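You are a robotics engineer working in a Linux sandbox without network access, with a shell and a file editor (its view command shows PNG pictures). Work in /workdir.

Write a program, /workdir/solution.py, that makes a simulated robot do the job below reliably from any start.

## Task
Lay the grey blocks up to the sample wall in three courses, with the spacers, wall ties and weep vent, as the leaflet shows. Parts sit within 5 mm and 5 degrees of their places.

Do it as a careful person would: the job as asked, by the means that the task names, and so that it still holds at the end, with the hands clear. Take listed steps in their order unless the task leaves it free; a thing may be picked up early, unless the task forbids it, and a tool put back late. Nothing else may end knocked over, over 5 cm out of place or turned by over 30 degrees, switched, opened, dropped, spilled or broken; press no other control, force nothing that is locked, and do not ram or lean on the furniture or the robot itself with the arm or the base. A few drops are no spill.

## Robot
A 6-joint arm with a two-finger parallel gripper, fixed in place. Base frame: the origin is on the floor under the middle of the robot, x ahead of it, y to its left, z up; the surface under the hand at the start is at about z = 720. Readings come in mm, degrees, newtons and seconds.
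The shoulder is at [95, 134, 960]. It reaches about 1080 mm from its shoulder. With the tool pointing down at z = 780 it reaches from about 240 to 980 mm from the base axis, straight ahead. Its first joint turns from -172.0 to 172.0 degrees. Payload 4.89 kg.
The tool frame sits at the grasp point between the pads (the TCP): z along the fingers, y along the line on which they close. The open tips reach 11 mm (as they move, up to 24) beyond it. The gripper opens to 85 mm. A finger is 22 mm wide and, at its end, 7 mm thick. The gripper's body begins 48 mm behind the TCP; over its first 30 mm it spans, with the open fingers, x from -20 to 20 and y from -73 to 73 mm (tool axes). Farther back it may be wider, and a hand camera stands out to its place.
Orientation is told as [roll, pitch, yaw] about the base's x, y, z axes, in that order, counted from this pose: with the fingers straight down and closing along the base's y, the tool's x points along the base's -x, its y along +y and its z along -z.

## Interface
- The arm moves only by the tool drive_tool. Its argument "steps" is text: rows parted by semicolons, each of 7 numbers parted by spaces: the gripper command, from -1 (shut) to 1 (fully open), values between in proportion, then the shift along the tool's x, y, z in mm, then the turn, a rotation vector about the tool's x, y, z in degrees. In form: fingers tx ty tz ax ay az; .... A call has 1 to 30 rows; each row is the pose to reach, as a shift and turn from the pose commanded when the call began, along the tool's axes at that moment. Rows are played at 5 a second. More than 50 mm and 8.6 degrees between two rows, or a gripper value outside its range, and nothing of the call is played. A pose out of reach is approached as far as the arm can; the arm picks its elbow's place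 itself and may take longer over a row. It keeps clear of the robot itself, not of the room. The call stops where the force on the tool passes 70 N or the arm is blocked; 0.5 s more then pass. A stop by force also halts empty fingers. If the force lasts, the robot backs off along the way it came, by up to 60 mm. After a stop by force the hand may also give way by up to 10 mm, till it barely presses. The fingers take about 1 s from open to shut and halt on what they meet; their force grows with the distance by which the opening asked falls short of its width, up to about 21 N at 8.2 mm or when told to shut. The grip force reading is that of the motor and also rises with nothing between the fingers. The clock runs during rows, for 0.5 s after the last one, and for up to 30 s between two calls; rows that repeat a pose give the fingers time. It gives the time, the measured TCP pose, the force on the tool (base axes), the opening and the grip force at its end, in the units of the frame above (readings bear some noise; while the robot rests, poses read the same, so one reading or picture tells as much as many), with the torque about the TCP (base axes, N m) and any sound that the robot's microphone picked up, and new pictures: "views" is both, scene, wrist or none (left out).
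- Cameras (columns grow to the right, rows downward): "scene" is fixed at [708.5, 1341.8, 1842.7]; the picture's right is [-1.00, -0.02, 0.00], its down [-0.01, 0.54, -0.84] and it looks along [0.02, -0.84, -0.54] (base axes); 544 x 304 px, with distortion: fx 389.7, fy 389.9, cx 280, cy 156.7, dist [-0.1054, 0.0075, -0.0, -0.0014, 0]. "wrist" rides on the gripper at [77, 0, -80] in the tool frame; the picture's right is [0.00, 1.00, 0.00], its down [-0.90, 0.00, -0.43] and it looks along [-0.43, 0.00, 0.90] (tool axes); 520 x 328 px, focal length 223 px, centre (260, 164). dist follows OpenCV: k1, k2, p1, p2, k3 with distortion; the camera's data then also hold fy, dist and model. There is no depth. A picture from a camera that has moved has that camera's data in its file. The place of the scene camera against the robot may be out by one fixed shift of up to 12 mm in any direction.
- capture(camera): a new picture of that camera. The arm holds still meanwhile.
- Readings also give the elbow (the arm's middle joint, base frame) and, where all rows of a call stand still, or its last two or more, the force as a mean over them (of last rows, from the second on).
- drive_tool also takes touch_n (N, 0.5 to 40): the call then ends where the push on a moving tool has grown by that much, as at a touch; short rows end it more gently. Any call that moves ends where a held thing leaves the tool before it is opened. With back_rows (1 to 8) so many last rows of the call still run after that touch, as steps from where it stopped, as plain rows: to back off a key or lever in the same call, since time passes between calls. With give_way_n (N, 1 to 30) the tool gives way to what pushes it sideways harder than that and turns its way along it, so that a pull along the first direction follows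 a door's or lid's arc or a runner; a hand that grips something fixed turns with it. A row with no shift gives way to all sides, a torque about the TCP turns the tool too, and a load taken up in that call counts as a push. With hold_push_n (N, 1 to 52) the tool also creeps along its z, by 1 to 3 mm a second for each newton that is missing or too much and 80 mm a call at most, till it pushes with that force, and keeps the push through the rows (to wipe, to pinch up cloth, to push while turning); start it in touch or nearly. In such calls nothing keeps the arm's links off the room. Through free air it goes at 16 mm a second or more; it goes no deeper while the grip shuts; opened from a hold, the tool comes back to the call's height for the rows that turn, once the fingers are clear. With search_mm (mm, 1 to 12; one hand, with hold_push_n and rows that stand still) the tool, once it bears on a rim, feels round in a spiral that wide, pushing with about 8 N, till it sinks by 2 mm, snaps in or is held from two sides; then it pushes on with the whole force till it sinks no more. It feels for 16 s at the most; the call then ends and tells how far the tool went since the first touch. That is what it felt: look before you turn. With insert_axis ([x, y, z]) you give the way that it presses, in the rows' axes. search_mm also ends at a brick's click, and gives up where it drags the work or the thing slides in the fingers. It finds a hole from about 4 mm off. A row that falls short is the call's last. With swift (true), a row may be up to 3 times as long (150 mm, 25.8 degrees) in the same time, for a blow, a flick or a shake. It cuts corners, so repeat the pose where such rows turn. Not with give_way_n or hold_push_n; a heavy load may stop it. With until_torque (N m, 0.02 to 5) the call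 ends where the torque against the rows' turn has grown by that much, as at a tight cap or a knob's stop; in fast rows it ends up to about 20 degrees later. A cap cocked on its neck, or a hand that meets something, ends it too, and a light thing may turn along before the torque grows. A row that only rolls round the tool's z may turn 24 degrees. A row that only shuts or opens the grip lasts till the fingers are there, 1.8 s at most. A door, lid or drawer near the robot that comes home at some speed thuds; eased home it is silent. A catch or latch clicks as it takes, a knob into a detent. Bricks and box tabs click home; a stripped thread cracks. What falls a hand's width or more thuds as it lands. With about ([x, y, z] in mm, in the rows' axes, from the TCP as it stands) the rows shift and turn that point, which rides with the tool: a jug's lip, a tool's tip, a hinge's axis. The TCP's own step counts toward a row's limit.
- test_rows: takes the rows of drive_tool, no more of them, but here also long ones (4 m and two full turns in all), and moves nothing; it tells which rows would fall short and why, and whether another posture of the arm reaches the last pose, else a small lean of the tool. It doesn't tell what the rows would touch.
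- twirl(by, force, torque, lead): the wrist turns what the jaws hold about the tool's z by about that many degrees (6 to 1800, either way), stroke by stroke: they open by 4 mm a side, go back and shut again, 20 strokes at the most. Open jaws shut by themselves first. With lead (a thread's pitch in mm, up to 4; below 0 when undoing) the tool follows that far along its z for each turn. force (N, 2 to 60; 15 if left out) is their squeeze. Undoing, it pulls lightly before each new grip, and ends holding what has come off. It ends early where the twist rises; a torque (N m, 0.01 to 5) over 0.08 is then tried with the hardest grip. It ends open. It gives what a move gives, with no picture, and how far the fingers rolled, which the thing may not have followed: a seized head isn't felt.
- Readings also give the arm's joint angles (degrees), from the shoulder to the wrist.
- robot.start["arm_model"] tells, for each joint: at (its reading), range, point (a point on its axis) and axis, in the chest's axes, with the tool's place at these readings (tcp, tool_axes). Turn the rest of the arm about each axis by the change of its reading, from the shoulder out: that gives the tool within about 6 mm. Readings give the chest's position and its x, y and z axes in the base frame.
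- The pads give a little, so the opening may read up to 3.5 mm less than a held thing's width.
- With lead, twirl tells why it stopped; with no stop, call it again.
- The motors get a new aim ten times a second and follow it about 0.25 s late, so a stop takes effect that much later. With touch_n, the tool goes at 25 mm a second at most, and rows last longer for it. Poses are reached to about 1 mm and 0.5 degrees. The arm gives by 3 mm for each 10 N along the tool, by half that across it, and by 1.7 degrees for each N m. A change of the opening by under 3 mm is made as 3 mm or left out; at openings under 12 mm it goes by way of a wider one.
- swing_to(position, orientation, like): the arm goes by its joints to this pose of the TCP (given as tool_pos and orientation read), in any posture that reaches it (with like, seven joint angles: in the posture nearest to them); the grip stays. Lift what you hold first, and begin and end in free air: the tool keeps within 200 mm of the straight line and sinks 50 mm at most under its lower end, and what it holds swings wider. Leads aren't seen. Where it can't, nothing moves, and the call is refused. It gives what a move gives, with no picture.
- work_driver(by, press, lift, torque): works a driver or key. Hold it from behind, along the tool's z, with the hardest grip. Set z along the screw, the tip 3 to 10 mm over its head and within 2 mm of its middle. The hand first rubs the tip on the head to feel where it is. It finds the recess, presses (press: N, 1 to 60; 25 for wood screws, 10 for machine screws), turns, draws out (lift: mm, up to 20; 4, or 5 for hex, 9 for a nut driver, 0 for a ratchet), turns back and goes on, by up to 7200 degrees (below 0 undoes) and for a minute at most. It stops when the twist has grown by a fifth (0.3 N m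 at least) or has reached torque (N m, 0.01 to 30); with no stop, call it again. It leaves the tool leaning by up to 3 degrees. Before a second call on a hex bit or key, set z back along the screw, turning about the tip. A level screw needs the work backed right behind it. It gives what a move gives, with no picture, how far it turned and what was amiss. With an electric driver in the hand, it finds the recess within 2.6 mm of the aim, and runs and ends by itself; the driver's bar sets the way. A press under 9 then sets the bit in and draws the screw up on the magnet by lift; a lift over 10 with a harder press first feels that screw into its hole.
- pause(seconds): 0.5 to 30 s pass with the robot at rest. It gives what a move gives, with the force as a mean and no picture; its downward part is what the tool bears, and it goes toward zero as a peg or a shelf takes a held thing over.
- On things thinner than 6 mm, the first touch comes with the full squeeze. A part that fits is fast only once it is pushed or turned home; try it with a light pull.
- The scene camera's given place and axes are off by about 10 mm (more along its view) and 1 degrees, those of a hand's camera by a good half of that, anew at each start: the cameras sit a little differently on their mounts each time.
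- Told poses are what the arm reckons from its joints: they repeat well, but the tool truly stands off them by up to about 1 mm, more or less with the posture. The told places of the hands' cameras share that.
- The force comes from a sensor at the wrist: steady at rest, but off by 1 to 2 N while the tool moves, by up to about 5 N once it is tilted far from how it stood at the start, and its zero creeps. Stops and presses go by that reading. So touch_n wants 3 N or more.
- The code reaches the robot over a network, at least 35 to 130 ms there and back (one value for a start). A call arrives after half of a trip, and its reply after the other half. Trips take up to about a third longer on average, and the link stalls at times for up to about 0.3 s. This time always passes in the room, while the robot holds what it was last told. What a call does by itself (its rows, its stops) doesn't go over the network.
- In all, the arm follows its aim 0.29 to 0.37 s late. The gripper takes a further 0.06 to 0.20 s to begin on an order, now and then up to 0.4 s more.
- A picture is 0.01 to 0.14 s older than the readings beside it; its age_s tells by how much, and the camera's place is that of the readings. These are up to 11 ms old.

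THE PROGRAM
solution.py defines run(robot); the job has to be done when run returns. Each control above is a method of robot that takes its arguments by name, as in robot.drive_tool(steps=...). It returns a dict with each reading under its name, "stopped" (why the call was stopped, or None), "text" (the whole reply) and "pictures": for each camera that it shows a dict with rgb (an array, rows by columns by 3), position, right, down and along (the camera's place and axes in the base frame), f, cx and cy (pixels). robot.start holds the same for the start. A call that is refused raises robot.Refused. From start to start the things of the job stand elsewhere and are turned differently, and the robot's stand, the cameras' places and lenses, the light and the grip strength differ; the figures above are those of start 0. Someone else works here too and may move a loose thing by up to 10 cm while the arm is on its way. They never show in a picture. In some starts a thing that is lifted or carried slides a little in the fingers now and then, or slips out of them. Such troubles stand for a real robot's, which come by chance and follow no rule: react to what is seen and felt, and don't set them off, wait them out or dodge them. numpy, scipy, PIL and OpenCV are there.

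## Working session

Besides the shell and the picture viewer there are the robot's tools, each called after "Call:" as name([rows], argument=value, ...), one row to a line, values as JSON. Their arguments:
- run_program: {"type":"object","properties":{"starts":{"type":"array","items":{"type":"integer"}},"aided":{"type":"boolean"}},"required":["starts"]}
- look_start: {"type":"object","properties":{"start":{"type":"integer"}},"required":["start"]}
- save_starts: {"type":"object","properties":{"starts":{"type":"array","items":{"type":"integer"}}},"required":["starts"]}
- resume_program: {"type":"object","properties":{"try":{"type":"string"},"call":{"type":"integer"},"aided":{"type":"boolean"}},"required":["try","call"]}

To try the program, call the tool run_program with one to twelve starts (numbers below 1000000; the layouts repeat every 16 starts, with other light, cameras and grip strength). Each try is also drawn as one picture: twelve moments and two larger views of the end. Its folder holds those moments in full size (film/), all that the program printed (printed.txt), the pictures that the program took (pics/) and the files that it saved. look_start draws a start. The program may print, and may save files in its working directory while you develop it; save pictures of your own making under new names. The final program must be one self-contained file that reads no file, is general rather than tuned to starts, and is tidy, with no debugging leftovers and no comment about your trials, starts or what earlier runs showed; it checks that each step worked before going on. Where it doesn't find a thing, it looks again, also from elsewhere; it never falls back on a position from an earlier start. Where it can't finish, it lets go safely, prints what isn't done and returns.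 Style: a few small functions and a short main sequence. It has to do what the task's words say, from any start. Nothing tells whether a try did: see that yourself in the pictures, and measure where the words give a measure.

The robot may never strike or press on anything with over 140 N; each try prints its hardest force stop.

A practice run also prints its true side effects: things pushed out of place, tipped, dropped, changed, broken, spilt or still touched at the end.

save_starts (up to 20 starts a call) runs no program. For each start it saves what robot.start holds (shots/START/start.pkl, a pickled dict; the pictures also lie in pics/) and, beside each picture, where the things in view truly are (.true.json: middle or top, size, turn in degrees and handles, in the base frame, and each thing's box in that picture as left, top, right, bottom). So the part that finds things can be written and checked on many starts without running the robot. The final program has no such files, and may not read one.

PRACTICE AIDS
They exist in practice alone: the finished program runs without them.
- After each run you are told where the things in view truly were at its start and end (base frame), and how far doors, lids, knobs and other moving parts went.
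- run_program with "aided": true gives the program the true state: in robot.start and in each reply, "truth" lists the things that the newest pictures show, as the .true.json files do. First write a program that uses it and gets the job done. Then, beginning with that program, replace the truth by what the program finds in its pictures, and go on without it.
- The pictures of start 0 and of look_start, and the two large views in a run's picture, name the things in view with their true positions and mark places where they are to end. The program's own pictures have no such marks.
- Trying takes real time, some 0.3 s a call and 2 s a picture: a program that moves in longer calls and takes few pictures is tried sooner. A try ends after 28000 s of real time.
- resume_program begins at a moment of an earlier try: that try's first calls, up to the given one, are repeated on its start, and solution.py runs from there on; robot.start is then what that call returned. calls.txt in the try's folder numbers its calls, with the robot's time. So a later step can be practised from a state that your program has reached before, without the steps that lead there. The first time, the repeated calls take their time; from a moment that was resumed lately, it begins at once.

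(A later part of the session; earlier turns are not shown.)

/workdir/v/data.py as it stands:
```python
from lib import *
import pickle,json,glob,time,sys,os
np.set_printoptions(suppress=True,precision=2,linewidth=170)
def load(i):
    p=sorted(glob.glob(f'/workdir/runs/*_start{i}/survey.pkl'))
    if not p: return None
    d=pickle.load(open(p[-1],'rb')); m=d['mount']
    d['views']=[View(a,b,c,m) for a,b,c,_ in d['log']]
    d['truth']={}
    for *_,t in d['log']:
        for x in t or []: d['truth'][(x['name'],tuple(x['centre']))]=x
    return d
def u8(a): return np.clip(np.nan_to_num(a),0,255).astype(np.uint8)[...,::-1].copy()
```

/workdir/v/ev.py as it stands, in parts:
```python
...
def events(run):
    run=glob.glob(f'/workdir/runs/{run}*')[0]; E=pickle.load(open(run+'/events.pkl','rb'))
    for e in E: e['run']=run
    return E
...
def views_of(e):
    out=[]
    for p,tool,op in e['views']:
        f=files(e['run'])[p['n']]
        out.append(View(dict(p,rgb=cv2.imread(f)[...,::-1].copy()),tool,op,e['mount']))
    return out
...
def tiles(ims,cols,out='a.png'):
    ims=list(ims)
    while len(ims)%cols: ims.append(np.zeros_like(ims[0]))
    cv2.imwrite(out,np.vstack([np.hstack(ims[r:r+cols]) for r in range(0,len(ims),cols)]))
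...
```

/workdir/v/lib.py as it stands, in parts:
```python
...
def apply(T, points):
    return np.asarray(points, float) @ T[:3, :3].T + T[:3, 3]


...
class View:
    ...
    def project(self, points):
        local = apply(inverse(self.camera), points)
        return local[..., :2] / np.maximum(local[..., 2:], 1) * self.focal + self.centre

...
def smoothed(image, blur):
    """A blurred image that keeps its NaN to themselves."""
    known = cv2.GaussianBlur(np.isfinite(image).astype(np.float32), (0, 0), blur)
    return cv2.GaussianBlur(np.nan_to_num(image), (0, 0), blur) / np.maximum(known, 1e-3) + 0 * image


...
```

View /workdir/start0/pics/000_scene.png

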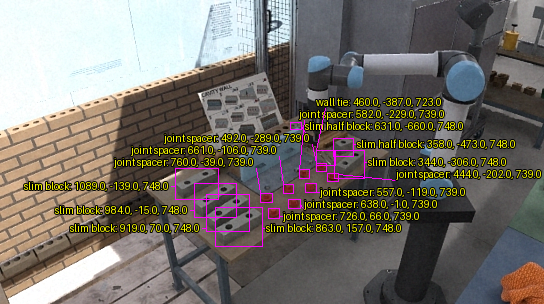

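```bash
cd /workdir && sed -n 71,200p runs/010_start1/printed.txt | cut -c1-170; cd v && python3 ev.py 010 1.3 3 "(60,460,0,328)" 43 47 211 238 292 296 318 99 132 199 203 64
```

```text
[296 t542] held spacer q0.41 at -163.3 5.6 79.8 | 9.4 -23.6 132.9 d 11.7 3.6 -5.2 8.7 -23.8 0.0 ERR [-2.1  2.8 -7.4] yaw -32.2 tilt 1
[299 t547] down stopped in row 3: the force on the tool  [ 0.4 -0.1 -2.3]
[300 t547] held spacer q0.41 at -147.6 1.0 57.5 | -8.3 5.8 134.8 d -3.4 -3.9 4.1 -8.0 5.9 -0.0 ERR [ 2.3  1.7 -5.2] yaw -29.3 tilt 25
[302 t549] held spacer q0.42 at -149.6 -1.0 79.2 | -2.6 3.9 134.5 d 1.8 2.9 -1.9 5.3 -2.3 0.0 ERR [ 1.4  1.3 -7.3] yaw -29.6 tilt 25
[305 t553] down stopped in row 3: the force on the tool  [ 0.6 -0.  -3.9]
[306 t553] held spacer q0.40 at -157.2 1.5 51.9 | 2.7 -6.9 135.0 d 3.5 2.0 -3.0 2.6 -6.7 0.0 ERR [ -1.1   1.2 -10.6] yaw -30.1 tilt 20
[309 t556] confirm spacer q0.64 at -154.5 -0.4 52.0 | 0.0 0.0 135.0 d 1.2 1.8 0.9 0.0 0.0 0.0 ERR [0.8 1.6 0.7] yaw -30.1 tilt 0
[309 t556] plan spacer cost 0.1 open 76.0 tilt 0
[311 t560] confirm spacer q0.68 at -274.4 -174.0 0.0 | 0.0 0.0 135.1 d -0.2 0.2 0.0 0.0 0.0 0.0 ERR [ 1.6  1.4 -0.4] yaw 35.0 tilt 0
[314 t565] confirm spacer q0.55 at -274.7 -174.4 0.0 | 0.0 0.0 135.1 d 0.0 0.5 0.0 0.0 0.0 0.0 ERR [ 1.2  1.1 -0.4] yaw 35.0 tilt 0
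[315 t567] shut 49.7
[318 t572] held spacer q0.51 at -49.9 2.0 87.4 | -1.1 -0.5 90.4 d 0.7 -0.8 1.6 -1.1 -0.2 0.0 ERR [1.7 0.9 1. ] yaw 34.3 tilt 1
[321 t577] down stopped in row 3: the force on the tool  [-0.3 -1.  -4.1]
[322 t577] held spacer q0.41 at -57.8 4.9 50.8 | 16.8 -9.8 88.4 d 3.9 7.3 -4.5 16.6 -10.0 -0.0 ERR [-0.4  2.1 -4.6] yaw 33.3 tilt 1
[324 t578] held spacer q0.37 at -63.0 7.5 70.6 | 22.9 -14.6 86.7 d 3.2 3.9 -3.8 5.8 -5.1 -0.0 ERR [-3.2  3.9 -7.7] yaw 31.6 tilt 1
[327 t583] down stopped in row 3: the force on the tool  [ 1.4  0.1 -2.1]
[328 t583] held spacer q0.40 at -47.4 -1.3 56.8 | -4.2 2.4 89.9 d -0.9 -3.0 3.1 -4.2 1.9 0.0 ERR [ 1.8  1.3 -6.6] yaw 34.8 tilt 27
[331 t586] confirm spacer q0.59 at -50.3 -1.0 49.8 | 0.0 0.0 90.0 d -1.0 -0.5 -1.4 0.0 0.0 0.0 ERR [ 1.7  0.9 -1.6] yaw 37.9 tilt 0
[331 t586] plan spacer cost 0.1 open 76.0 tilt 0
[333 t591] confirm spacer q0.67 at -149.7 -80.2 0.0 | 0.0 0.0 135.1 d -0.2 0.2 0.0 0.0 0.0 0.0 ERR [ 1.9  1.7 -0.4] yaw 41.0 tilt 0
[336 t595] confirm spacer q0.53 at -149.6 -79.9 0.0 | 0.0 0.0 135.1 d 0.1 -0.3 0.0 0.0 0.0 0.0 ERR [ 2.1  2.  -0.4] yaw 41.0 tilt 0
[337 t597] shut 49.9
[340 t603] held spacer q0.43 at 54.2 10.1 79.9 | -21.6 -10.5 137.0 d 4.8 -9.6 -5.2 -21.5 -10.9 -0.0 ERR [ 2.1  4.6 -7. ] yaw 42.9 tilt 0
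[343 t608] down stopped in row 3: the force on the tool  [ 1.5  0.5 -2.5]
[344 t608] held spacer q0.45 at 50.8 -2.3 57.0 | 2.2 3.2 135.1 d -1.9 1.3 3.0 2.4 3.3 -0.0 ERR [ 0.8  0.7 -5.4] yaw 43.1 tilt 24
[347 t611] confirm spacer q0.51 at 51.5 0.6 58.3 | 0.0 0.0 135.0 d -0.0 -0.9 7.2 0.0 0.0 0.0 ERR [ 1.   0.2 -3. ] yaw 44.9 tilt 24
looking again: the spacer is not where it was
[369 t642] survey block(-413,-29), block(-445,-123), block(431,-161), half block(414,-53), half block(259,-49), spacer(256,-130), spacer(155,-82), spacer(-178,-160), spac
[369 t642] plan spacer cost 0.1 open 76.0 tilt 0
[372 t662] confirm spacer q0.64 at -178.5 -160.5 0.0 | 0.0 0.0 135.1 d -0.6 0.7 0.0 0.0 0.0 0.0 ERR [ 1.3  0.6 -0.4] yaw -41.0 tilt 0
[375 t667] confirm spacer q0.30 at -180.2 -155.0 0.0 | 0.0 0.0 135.1 d 5.1 -2.8 0.0 0.0 0.0 0.0 ERR [-0.4  6.1 -0.4] yaw -41.0 tilt 0
looking again: the spacer is not where it was
[397 t697] survey block(-413,-28), block(-445,-123), block(432,-161), half block(414,-53), half block(259,-49), spacer(155,-82), spacer(257,-130), spacer(88,-113), spacer
[397 t697] plan spacer cost 0.1 open 76.0 tilt 0
[400 t716] confirm spacer q0.64 at -178.9 -160.5 0.0 | 0.0 0.0 135.1 d -0.4 1.1 0.0 0.0 0.0 0.0 ERR [ 0.9  0.6 -0.4] yaw -41.0 tilt 0
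[403 t720] confirm spacer q0.29 at -179.3 -155.2 0.0 | 0.0 0.0 135.1 d 4.0 -3.5 0.0 0.0 0.0 0.0 ERR [ 0.6  6.  -0.4] yaw -41.0 tilt 0
looking again: the spacer is not where it was
[425 t752] survey block(-413,-29), block(-446,-124), block(431,-161), half block(414,-53), half block(259,-48), spacer(-179,-160), spacer(155,-82), spacer(256,-130), spac
[425 t752] plan spacer cost 0.1 open 76.0 tilt 0
[428 t773] confirm spacer q0.64 at -178.5 -160.6 0.0 | 0.0 0.0 135.1 d -0.7 0.7 0.0 0.0 0.0 0.0 ERR [ 1.3  0.6 -0.4] yaw -41.0 tilt 0
[431 t777] confirm spacer q0.26 at -174.3 -152.3 0.0 | 0.0 0.0 135.1 d 2.9 -8.9 0.0 0.0 0.0 0.0 ERR [ 5.5  8.9 -0.4] yaw -41.0 tilt 0
looking again: the spacer is not where it was
[453 t808] survey block(-413,-29), block(-445,-123), block(431,-161), half block(414,-53), half block(259,-49), spacer(257,-130), spacer(155,-82), spacer(-178,-160), spac
[453 t808] plan spacer cost 0.1 open 76.0 tilt 0
[456 t831] confirm spacer q0.63 at -179.0 -160.3 0.0 | 0.0 0.0 135.1 d -0.1 1.0 0.0 0.0 0.0 0.0 ERR [ 0.8  0.8 -0.4] yaw -41.0 tilt 0
[459 t835] confirm spacer q0.30 at -180.0 -154.9 0.0 | 0.0 0.0 135.1 d 4.6 -3.1 0.0 0.0 0.0 0.0 ERR [-0.2  6.3 -0.4] yaw -41.0 tilt 0
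looking again: the spacer is not where it was
[481 t866] survey block(-413,-28), block(-445,-123), block(431,-161), half block(414,-53), half block(259,-49), spacer(155,-82), spacer(257,-130), spacer(-178,-159), spac
[481 t866] plan spacer cost 0.1 open 76.0 tilt 0
[484 t885] confirm spacer q0.67 at -178.4 -160.3 0.0 | 0.0 0.0 135.1 d -0.7 0.5 0.0 0.0 0.0 0.0 ERR [ 1.4  0.9 -0.4] yaw -41.0 tilt 0
[487 t890] confirm spacer q0.30 at -179.2 -155.0 0.0 | 0.0 0.0 135.1 d 4.4 -3.2 0.0 0.0 0.0 0.0 ERR [ 0.6  6.2 -0.4] yaw -41.0 tilt 0
looking again: the spacer is not where it was
[509 t922] survey block(-413,-29), block(-446,-123), block(431,-161), half block(414,-53), half block(259,-48), spacer(-178,-160), spacer(154,-82), spacer(256,-130), spac
[509 t922] plan spacer cost 0.1 open 76.0 tilt 0
[512 t943] confirm spacer q0.64 at -179.1 -160.4 0.0 | 0.0 0.0 135.1 d -0.1 0.9 0.0 0.0 0.0 0.0 ERR [ 0.7  0.7 -0.4] yaw -41.0 tilt 0
[515 t947] confirm spacer q0.56 at -178.3 -161.2 0.0 | 0.0 0.0 135.1 d -1.0 0.0 0.0 0.0 0.0 0.0 ERR [ 1.5 -0.  -0.4] yaw -41.0 tilt 0
[516 t950] shut 49.1
[519 t955] held spacer q0.46 at 51.0 -1.1 85.6 | -0.8 -0.3 89.8 d -0.2 0.2 0.8 -0.8 -0.2 0.0 ERR [1.7 1.2 0.3] yaw -39.3 tilt 0
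[522 t959] down stopped in row 3: the force on the tool  [-0.2 -0.1 -2.9]
[523 t959] held spacer q0.41 at 51.0 0.4 54.2 | -1.1 -0.3 90.3 d 0.5 -0.0 0.2 -0.5 -0.3 -0.0 ERR [ 1.6  1.3 -0.1] yaw -39.8 tilt 0
[526 t962] confirm spacer q0.51 at 50.5 0.3 51.2 | 0.0 0.0 90.0 d 0.3 0.3 0.0 0.0 0.0 0.0 ERR [ 0.7  0.6 -0.2] yaw -40.1 tilt 0
[526 t962] plan spacer cost 0.1 open 76.0 tilt 0
[528 t968] confirm spacer q0.65 at -63.4 -129.1 0.0 | 0.0 0.0 135.1 d 0.3 0.8 0.0 0.0 0.0 0.0 ERR [ 0.5  0.8 -0.4] yaw 42.0 tilt 0
[531 t973] confirm spacer q0.29 at -60.0 -133.7 0.0 | 0.0 0.0 135.1 d -5.7 0.9 0.0 0.0 0.0 0.0 ERR [ 3.9 -3.8 -0.4] yaw 42.0 tilt 0
looking again: the spacer is not where it was
[553 t1003] survey block(-413,-29), block(-445,-123), block(431,-161), half block(414,-53), half block(259,-48), spacer(256,-130), spacer(154,-82), spacer(-63,-129), spac
[553 t1003] plan spacer cost 0.1 open 76.0 tilt 0
[556 t1024] confirm spacer q0.65 at -63.2 -129.1 0.0 | 0.0 0.0 135.1 d 0.1 0.7 0.0 0.0 0.0 0.0 ERR [ 0.7  0.8 -0.4] yaw 42.0 tilt 0
[559 t1028] confirm spacer q0.22 at -57.8 -120.5 0.0 | 0.0 0.0 135.1 d 2.3 -9.9 0.0 0.0 0.0 0.0 ERR [ 6.1  9.4 -0.4] yaw 42.0 tilt 0
looking again: the spacer is not where it was
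[581 t1059] survey block(-413,-28), block(-445,-123), block(431,-161), half block(414,-53), half block(259,-49), spacer(155,-82), spacer(257,-130), spacer(88,-113), space
[581 t1059] plan spacer cost 0.1 open 76.0 tilt 0
[584 t1078] confirm spacer q0.64 at -63.3 -129.1 0.0 | 0.0 0.0 135.1 d -0.1 0.8 0.0 0.0 0.0 0.0 ERR [ 0.6  0.8 -0.4] yaw 42.0 tilt 0
[587 t1082] confirm spacer q0.25 at -60.0 -124.7 0.0 | 0.0 0.0 135.1 d 0.8 -5.4 0.0 0.0 0.0 0.0 ERR [ 3.8  5.2 -0.4] yaw 42.0 tilt 0
looking again: the spacer is not where it was
[609 t1114] survey block(-413,-29), block(-446,-124), block(431,-161), half block(414,-53), half block(259,-48), spacer(154,-82), spacer(256,-130), spacer(-63,-129), spac
[609 t1114] plan spacer cost 0.1 open 76.0 tilt 0
[612 t1135] confirm spacer q0.64 at -63.2 -129.2 0.0 | 0.0 0.0 135.1 d 0.1 0.8 0.0 0.0 0.0 0.0 ERR [ 0.7  0.6 -0.4] yaw 42.0 tilt 0
[615 t1140] confirm spacer q0.27 at -60.6 -124.8 0.0 | 0.0 0.0 135.1 d 1.3 -5.0 0.0 0.0 0.0 0.0 ERR [ 3.3  5.1 -0.4] yaw 42.0 tilt 0
looking again: the spacer is not where it was
[637 t1170] survey block(-413,-29), block(-445,-124), block(431,-161), half block(414,-53), half block(259,-49), spacer(257,-130), spacer(155,-82), spacer(89,-113), space
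[637 t1170] plan spacer cost 0.1 open 76.0 tilt 0
[639 t1185] confirm spacer q0.68 at -63.2 -129.1 0.0 | 0.0 0.0 135.1 d 0.3 0.6 0.0 0.0 0.0 0.0 ERR [ 0.7  0.8 -0.4] yaw 42.0 tilt 0
[642 t1189] confirm spacer q0.57 at -63.8 -129.1 0.0 | 0.0 0.0 135.1 d 0.4 0.4 0.0 0.0 0.0 0.0 ERR [ 0.1  0.8 -0.4] yaw 42.0 tilt 0
[643 t1192] shut 49.7
[646 t1196] held spacer q0.52 at 153.3 1.1 86.2 | -0.8 1.2 90.1 d -0.0 -0.8 0.9 -0.5 1.2 -0.0 ERR [1.5 0.2 0.9] yaw 42.0 tilt 1
[649 t1201] down stopped in row 3: the force on the tool  [-0.3 -0.2 -3.6]
[650 t1201] held spacer q0.45 at 148.1 7.2 50.7 | 11.1 -16.6 88.1 d 7.1 4.6 -4.0 11.1 -16.8 -0.0 ERR [ 0.6  1.3 -3.8] yaw 40.0 tilt 0
[652 t1202] held spacer q0.39 at 145.2 10.9 70.5 | 15.0 -22.7 86.9 d 3.4 1.7 -3.7 3.1 -6.6 -0.0 ERR [-1.2  4.6 -6.9] yaw 37.8 tilt 1
[655 t1207] down stopped in row 3: the force on the tool  [ 0.6  0.1 -2.1]
[656 t1207] held spacer q0.44 at 153.6 -3.7 58.2 | -2.1 8.3 89.8 d -3.8 -1.5 4.9 -2.3 8.1 -0.0 ERR [ 2.  -0.1 -4.4] yaw 38.7 tilt 26
[658 t1209] held spacer q0.39 at 151.0 -0.6 76.5 | 3.0 1.2 89.8 d 4.5 3.1 -4.6 5.3 -6.9 0.0 ERR [ 0.4  1.4 -9.9] yaw 39.7 tilt 26
[661 t1213] down stopped in row 3: the force on the tool  [ 0.8  0.6 -0.7]
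[662 t1213] held spacer q0.43 at 154.1 -1.0 56.0 | -4.5 3.8 90.2 d -2.4 -2.1 3.9 -4.8 3.7 -0.0 ERR [ 1.1  0.4 -5.5] yaw 40.1 tilt 25
[665 t1216] confirm spacer q0.67 at 152.8 1.5 49.9 | 0.0 0.0 90.0 d 1.5 -0.4 -1.2 0.0 0.0 0.0 ERR [ 2.   1.  -1.4] yaw 39.9 tilt 0
[671 t1231] confirm tie q0.43 at 346.1 327.2 27.5 | -3.1 -18.1 155.7 d -3.2 4.4 -3.6 -2.3 -2.9 2.6 ERR [-14.7 191.3 -23.7] yaw 1.6 tilt 0
[671 t1231] plan tie cost 7.4 open 62.8 tilt 18
looking again: stopped in row 5: the arm was blocked (forearm on something outside); the commanded pose is now the measured one
[694 t1267] survey block(-413,-29), block(-445,-123), block(431,-161), half block(414,-53), half block(259,-49), spacer(256,-130), spacer(155,-82), spacer(88,-113), tie(4
[700 t1286] confirm tie q0.41 at 344.7 331.5 22.2 | 0.5 -14.0 153.1 d -3.0 0.9 -9.3 0.1 0.4 0.5 ERR [-15.5 191.9 -25.7] yaw -1.0 tilt 0
[700 t1286] plan tie cost 9.1 open 62.8 tilt 1
[702 t1289] confirm tie q0.44 at 343.2 331.2 22.5 | 0.9 -14.0 151.4 d 1.3 0.9 0.0 0.0 0.0 -1.7 ERR [-17.7 190.3 -25.4] yaw -2.7 tilt 0
[705 t1293] confirm tie q0.39 at 343.0 333.7 22.8 | 0.6 -14.0 152.4 d 1.4 -2.1 0.0 -0.0 -0.0 1.0 ERR [-17.5 193.7 -25.1] yaw -1.7 tilt 0
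[706 t1295] shut 36.4
[709 t1305] held tie q0.50 at -101.2 95.1 126.8 | 1.2 -0.6 89.8 d 0.3 -0.4 7.2 1.4 -0.6 -0.2 ERR [-49.6  43.6  40.9] yaw 37.7 tilt 0
[712 t1310] down stopped in row 3: the force on the tool  [ 0.5 -0.  -4.2]
[713 t1310] held tie q0.44 at -103.1 92.4 70.1 | -7.3 -6.3 90.6 d -3.0 1.2 -1.6 -7.7 -6.4 0.0 ERR [ 3.1 42.2 13.1] yaw 0.6 tilt 0
[715 t1312] held tie q0.41 at -102.0 91.8 113.3 | -3.9 -6.3 90.4 d 0.4 -0.8 2.3 4.2 0.0 -0.3 ERR [-48.6  42.1  22.2] yaw 38.3 tilt 0
looking again: the tie has slid too far in the fingers
[718 t1318] held tie q0.47 at -270.1 154.9 102.0 | 1.2 -8.5 90.6 d 2.6 -0.3 -2.0 1.2 7.0 0.8 ERR [-114.6  106.2    8.9] yaw 15.5 tilt 0
[721 t1324] down None [0.2 0.2 1.4]
[722 t1324] held tie q0.36 at -267.9 149.2 25.3 | -6.4 -25.5 88.8 d -3.6 -2.4 -4.8 -6.9 -9.9 -1.9 ERR [-111.8  109.4  -81.5] yaw 13.7 tilt 0
[724 t1325] held tie q0.55 at -270.2 150.0 78.4 | -0.7 -17.5 90.2 d 4.4 1.7 6.5 6.2 7.9 1.8 ERR [-114.6  105.5  -22.3] yaw 15.1 tilt 0
[727 t1331] down None [ 0.4 -0.3  1.5]
[728 t1331] held tie q0.38 at -268.0 150.4 23.7 | -6.4 -27.7 88.7 d -2.7 -1.8 -6.9 -6.7 -11.7 -2.0 ERR [-112.   112.1  -84.7] yaw 13.6 tilt 0
[730 t1332] held tie q0.55 at -270.9 153.1 74.0 | -1.1 -12.2 90.0 d 3.9 1.6 3.3 5.7 14.6 2.2 ERR [-115.3  106.   -22.4] yaw 15.0 tilt 0
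[733 t1338] down None [ 0.  -0.2  1.3]
[734 t1338] held tie q0.38 at -267.9 151.3 27.0 | -6.9 -28.7 88.9 d -3.3 -2.1 -3.9 -7.3 -13.2 -2.1 ERR [-111.5  113.7  -82.1] yaw 13.8 tilt 0
[736 t1339] held tie q0.56 at -269.5 152.7 78.2 | 0.6 -16.9 90.3 d 4.5 1.1 5.2 8.1 12.0 1.9 ERR [-114.1  108.   -22.1] yaw 15.2 tilt 0
[739 t1344] down None [-0.3  0.2  0.9]
[740 t1344] held tie q0.35 at -269.0 146.6 24.8 | -7.2 -28.9 89.3 d -4.8 -1.4 -4.9 -7.4 -13.6 -1.8 ERR [-112.3  109.1  -84.5] yaw 14.2 tilt 0
[742 t1346] held tie q0.51 at -270.3 150.0 75.0 | -1.6 -14.7 90.0 d 5.6 1.5 2.6 6.0 14.4 2.3 ERR [-114.7  104.1  -23.4] yaw 14.9 tilt 0
[745 t1352] down None [-0.  -0.1  0.6]
[746 t1352] held tie q0.43 at -269.9 153.4 25.7 | -4.3 -25.6 87.9 d 0.2 -1.9 -6.3 -4.9 -10.2 -2.2 ERR [-115.   113.8  -81.3] yaw 12.8 tilt 0
[748 t1353] held tie q0.57 at -271.6 150.3 77.2 | 1.9 -16.4 90.0 d 0.5 0.9 7.1 6.8 9.8 1.7 ERR [-116.9  105.3  -22.7] yaw 14.9 tilt 0
[751 t1359] down None [0.5 0.  1.8]
[752 t1359] held tie q0.32 at -267.3 152.5 18.9 | -11.2 -28.0 89.2 d -1.7 -0.7 -11.6 -11.5 -12.3 -1.7 ERR [-109.6  114.3  -89.5] yaw 14.2 tilt 0
stopped: the tie does not go into its place; not laid: tie, tie, block, half block, half block, spacer, spacer, spacer, spacer, tie, block, block
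```

View /workdir/v/a.png

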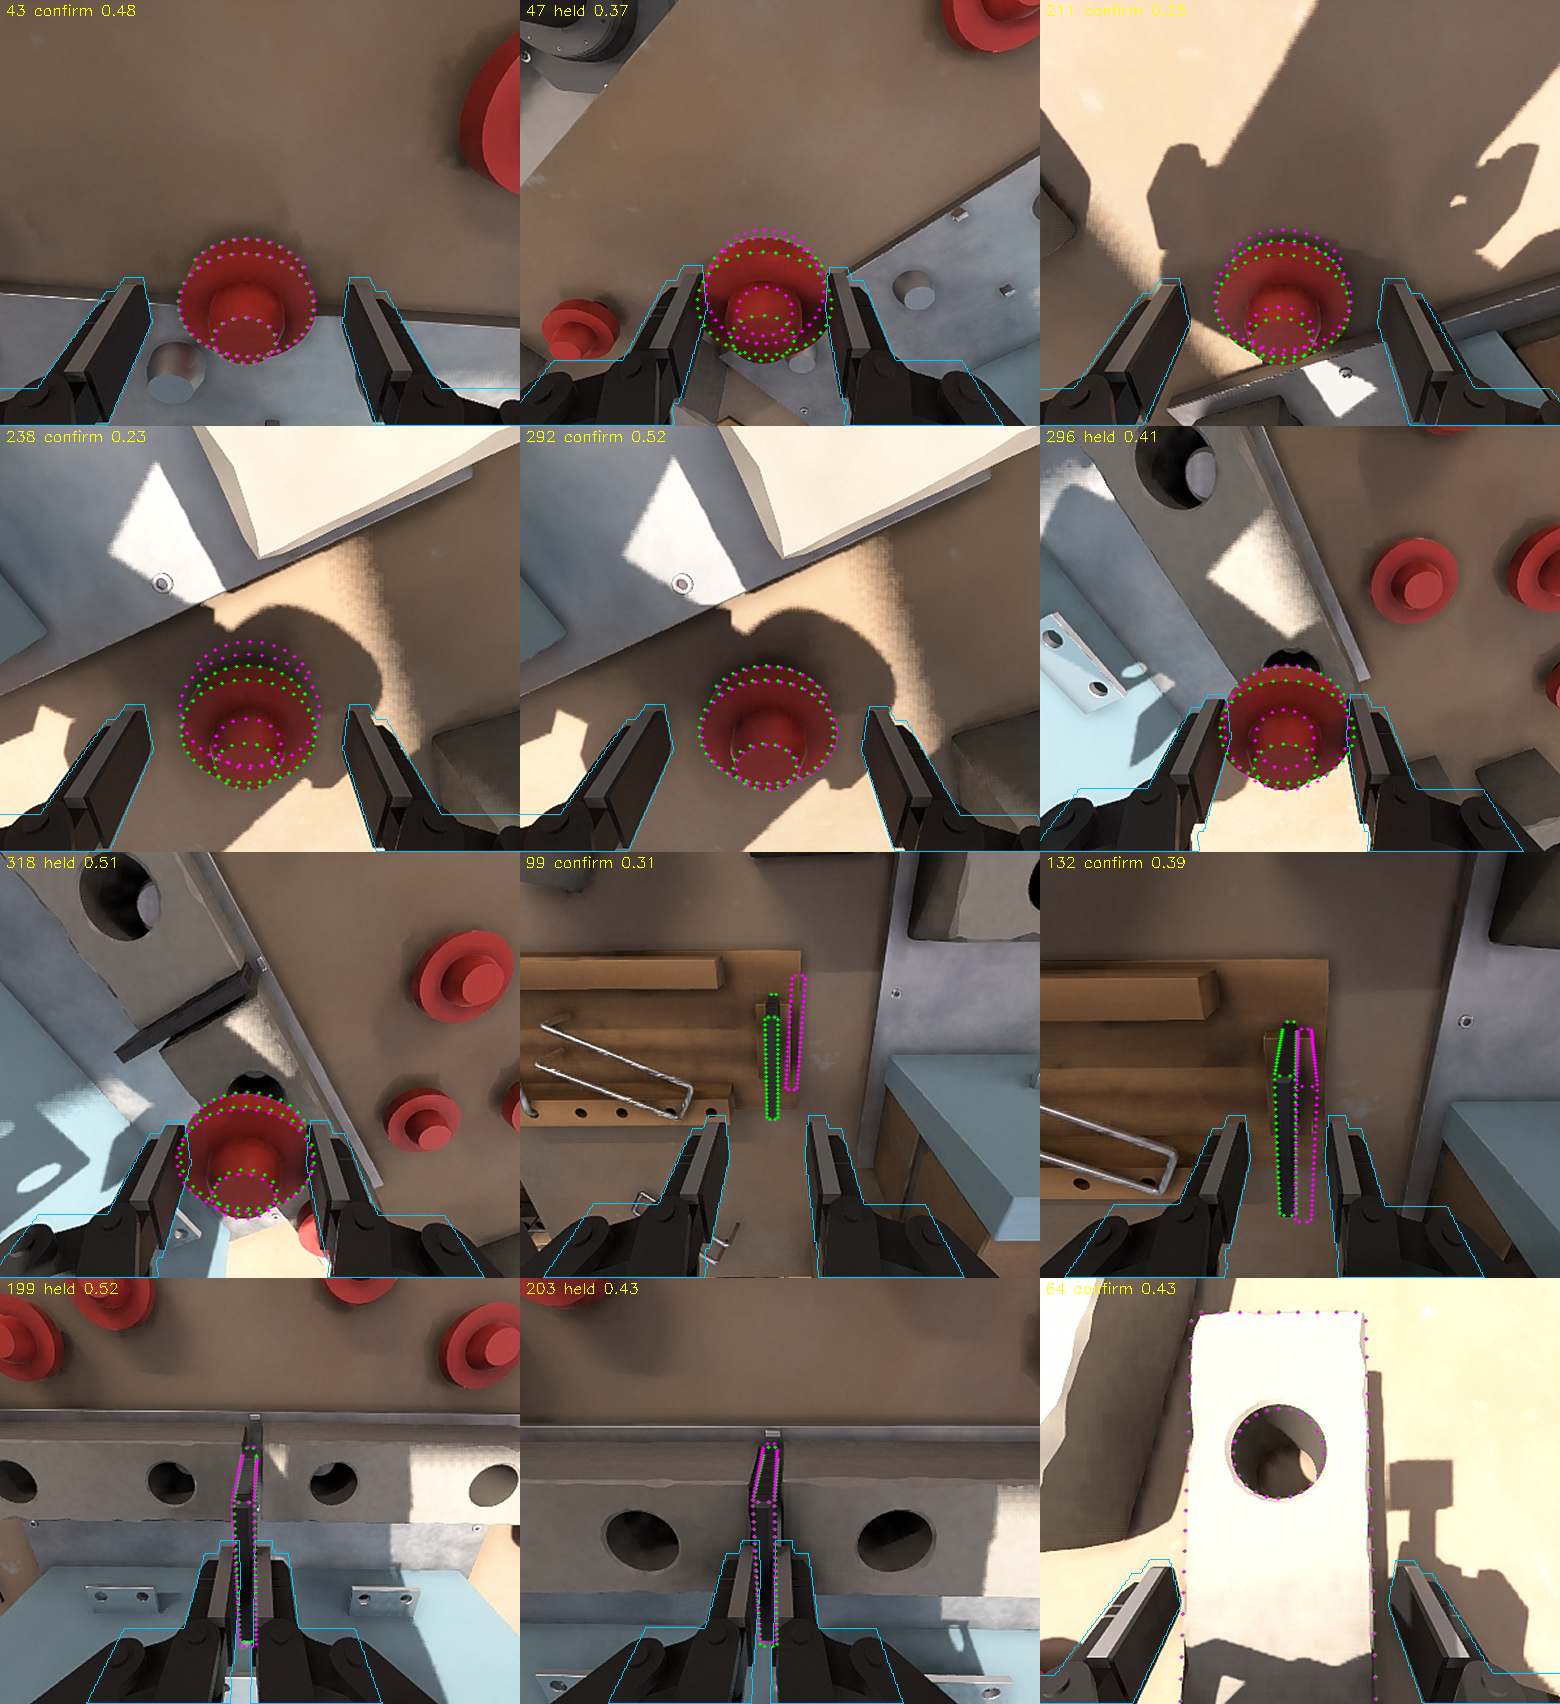

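```bash
cd /workdir/v && python3 ev.py 010 1.3 3 "(60,460,0,328)" 700 702 705 709 713 715 722 724 734 && python3 - <<'E'
from ev import *
E=events('010'); ims=[]
for n in (40,314,336,519,526,665):
    e=[e for e in E if e['n']==n and e['part']][0]; v=views_of(e)[0]; c=v.project(apply(e['T'],[0,0,20])).astype(int)
    im=v.shot[0]['rgb'][...,::-1]; r=36 if n in(40,526,665) else 72
    im=im[max(0,c[1]-r):c[1]+r,c[0]-r:c[0]+r]; ims.append(cv2.resize((255*(im/255)**0.6).astype(np.uint8),(432,432),interpolation=cv2.INTER_CUBIC))
tiles(ims,3,'b.png')
E
```

```text
(no output)
```

View /workdir/v/a.png

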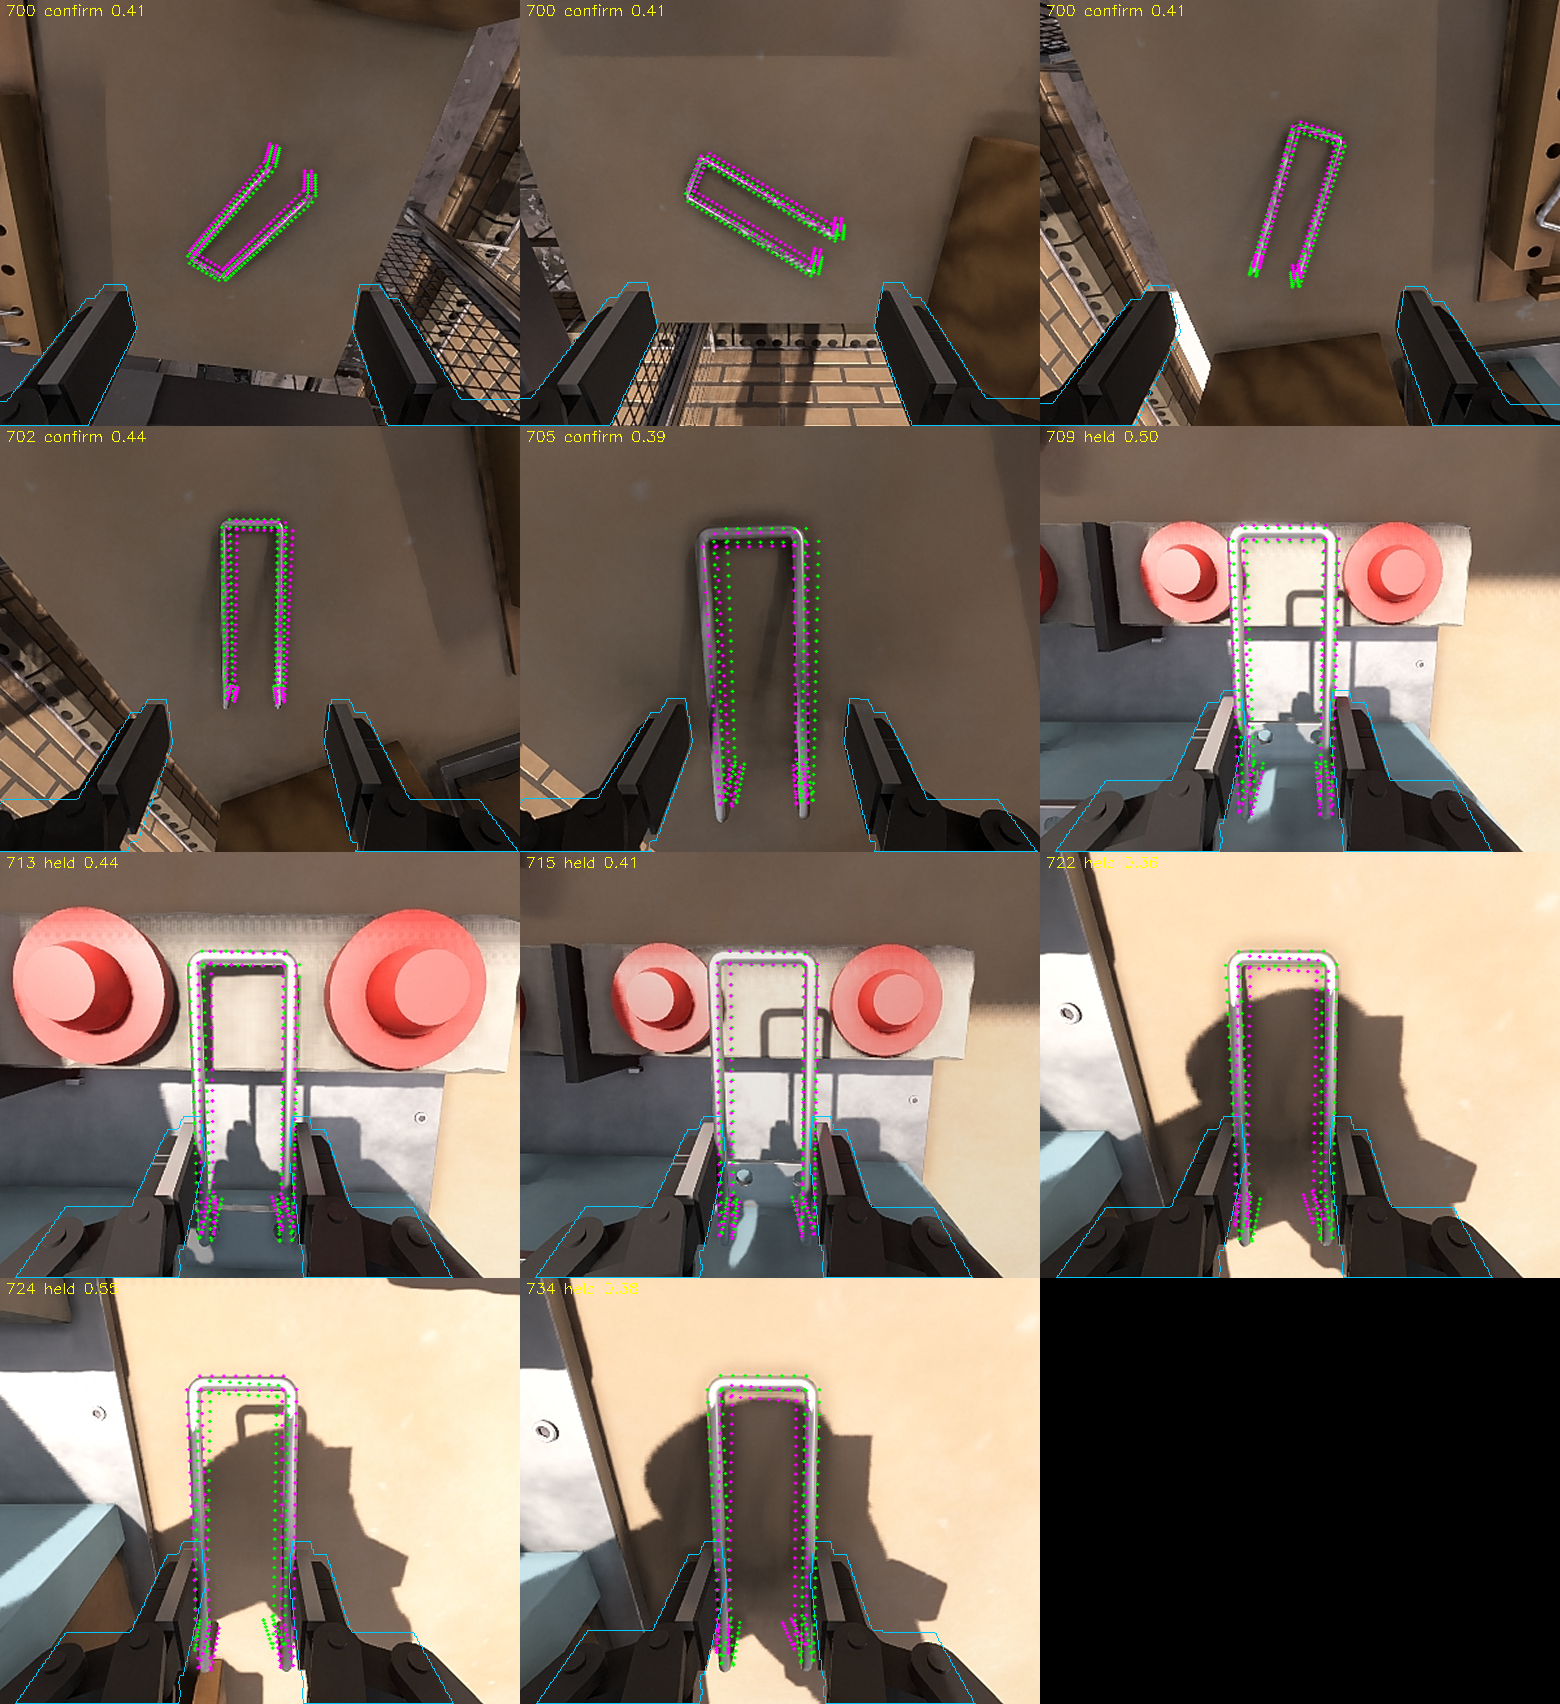

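View /workdir/v/b.png

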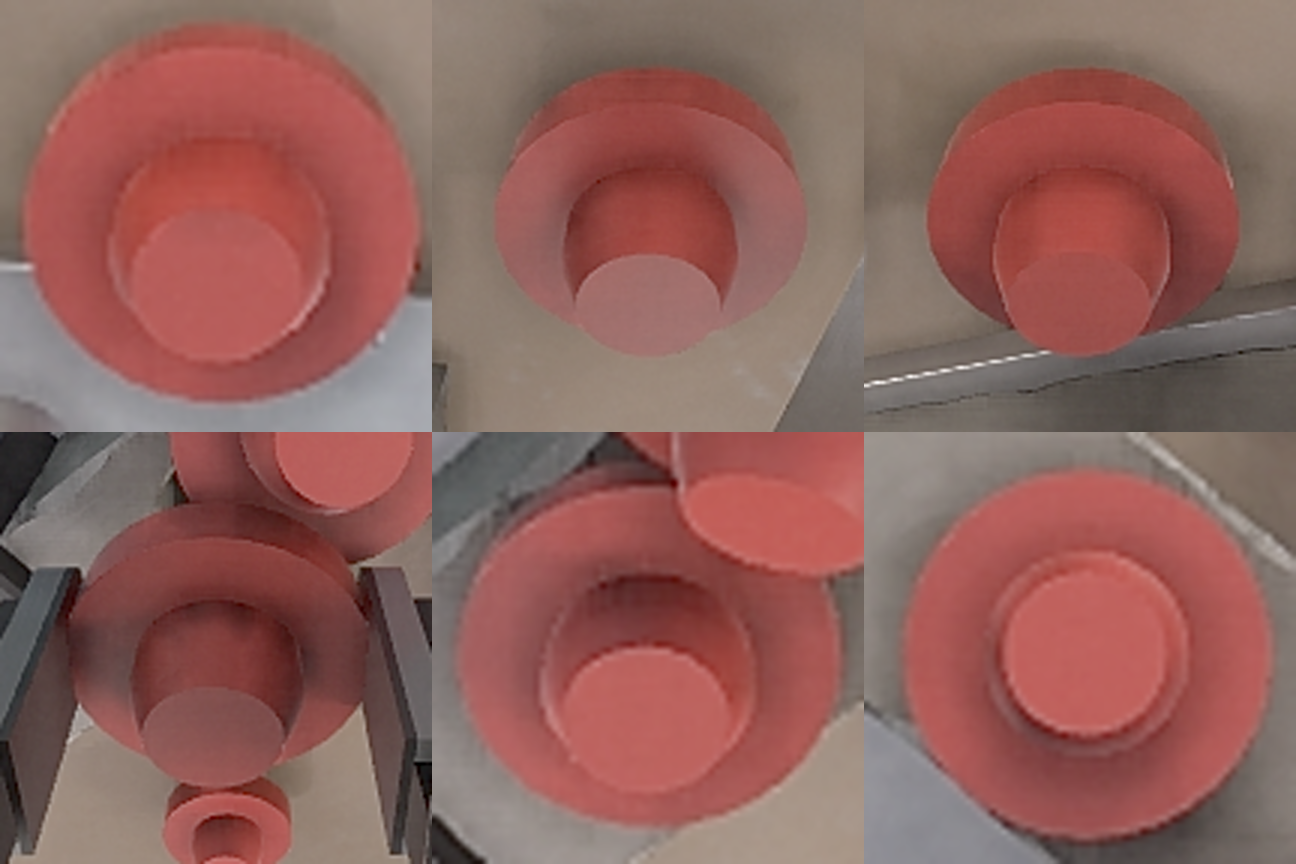

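```bash
cd /workdir/v && cat data.py | head -40 && cat > s1.py <<'E'
from ev import *
def sharp_field(rgb,b=0.6,w=2.0,k=1.0):
    rgb = smoothed(np.sqrt(rgb+10)*16, b)
    dx, dy = cv2.Sobel(rgb, -1, 1, 0) / 8, cv2.Sobel(rgb, -1, 0, 1) / 8
    dx, dy = dx-smoothed(dx,w), dy-smoothed(dy,w)
    size = np.sqrt((dx * dx + dy * dy).sum(2)) + 1e-3
    scale = size * (cv2.dilate(np.nan_to_num(size), np.ones((5, 5))) + k)
    return np.dstack([(dx * dx - dy * dy).sum(2) / scale, 2 * (dx * dy).sum(2) / scale])
def crest_field(rgb,b=0.6,w=1.5,k=0.5):
    rgb = smoothed(np.sqrt(rgb+10)*16, b)
    dx, dy = cv2.Sobel(rgb, -1, 1, 0) / 8, cv2.Sobel(rgb, -1, 0, 1) / 8
    size = np.sqrt((dx * dx + dy * dy).sum(2)) + 1e-3
    crest=np.maximum(size-smoothed(size,w),0)
    scale = crest/(crest+k+0.1*size)/size**2
    return np.dstack([(dx * dx - dy * dy).sum(2) * scale, 2 * (dx * dy).sum(2) * scale])
if __name__=='__main__':
    E=events('010'); ims=[]
    for n in (705,713,722,238):
        e=[e for e in E if e['n']==n and e['part']][0]; v=views_of(e)[0]
        row=[v.shot[0]['rgb'][...,::-1]]
        for f in (edge_field,crest_field):
            F=np.nan_to_num(f(v.rgb)); m=np.linalg.norm(F,axis=2); h=(np.degrees(np.arctan2(F[...,1],F[...,0]))%360/2)
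            row.append(cv2.cvtColor(np.dstack([h,0*m+200,np.clip(m*255,0,255)]).astype(np.uint8),cv2.COLOR_HSV2BGR))
        ims+=[cv2.resize(r[50:328,180:340],None,fx=1.7,fy=1.7,interpolation=cv2.INTER_CUBIC) for r in row]
    tiles(ims,6)
E
python3 s1.py
```

```text
from lib import *
import pickle,json,glob,time,sys,os
np.set_printoptions(suppress=True,precision=2,linewidth=170)
def load(i):
    p=sorted(glob.glob(f'/workdir/runs/*_start{i}/survey.pkl'))
    if not p: return None
    d=pickle.load(open(p[-1],'rb')); m=d['mount']
    d['views']=[View(a,b,c,m) for a,b,c,_ in d['log']]
    d['truth']={}
    for *_,t in d['log']:
        for x in t or []: d['truth'][(x['name'],tuple(x['centre']))]=x
    return d
def u8(a): return np.clip(np.nan_to_num(a),0,255).astype(np.uint8)[...,::-1].copy()
```

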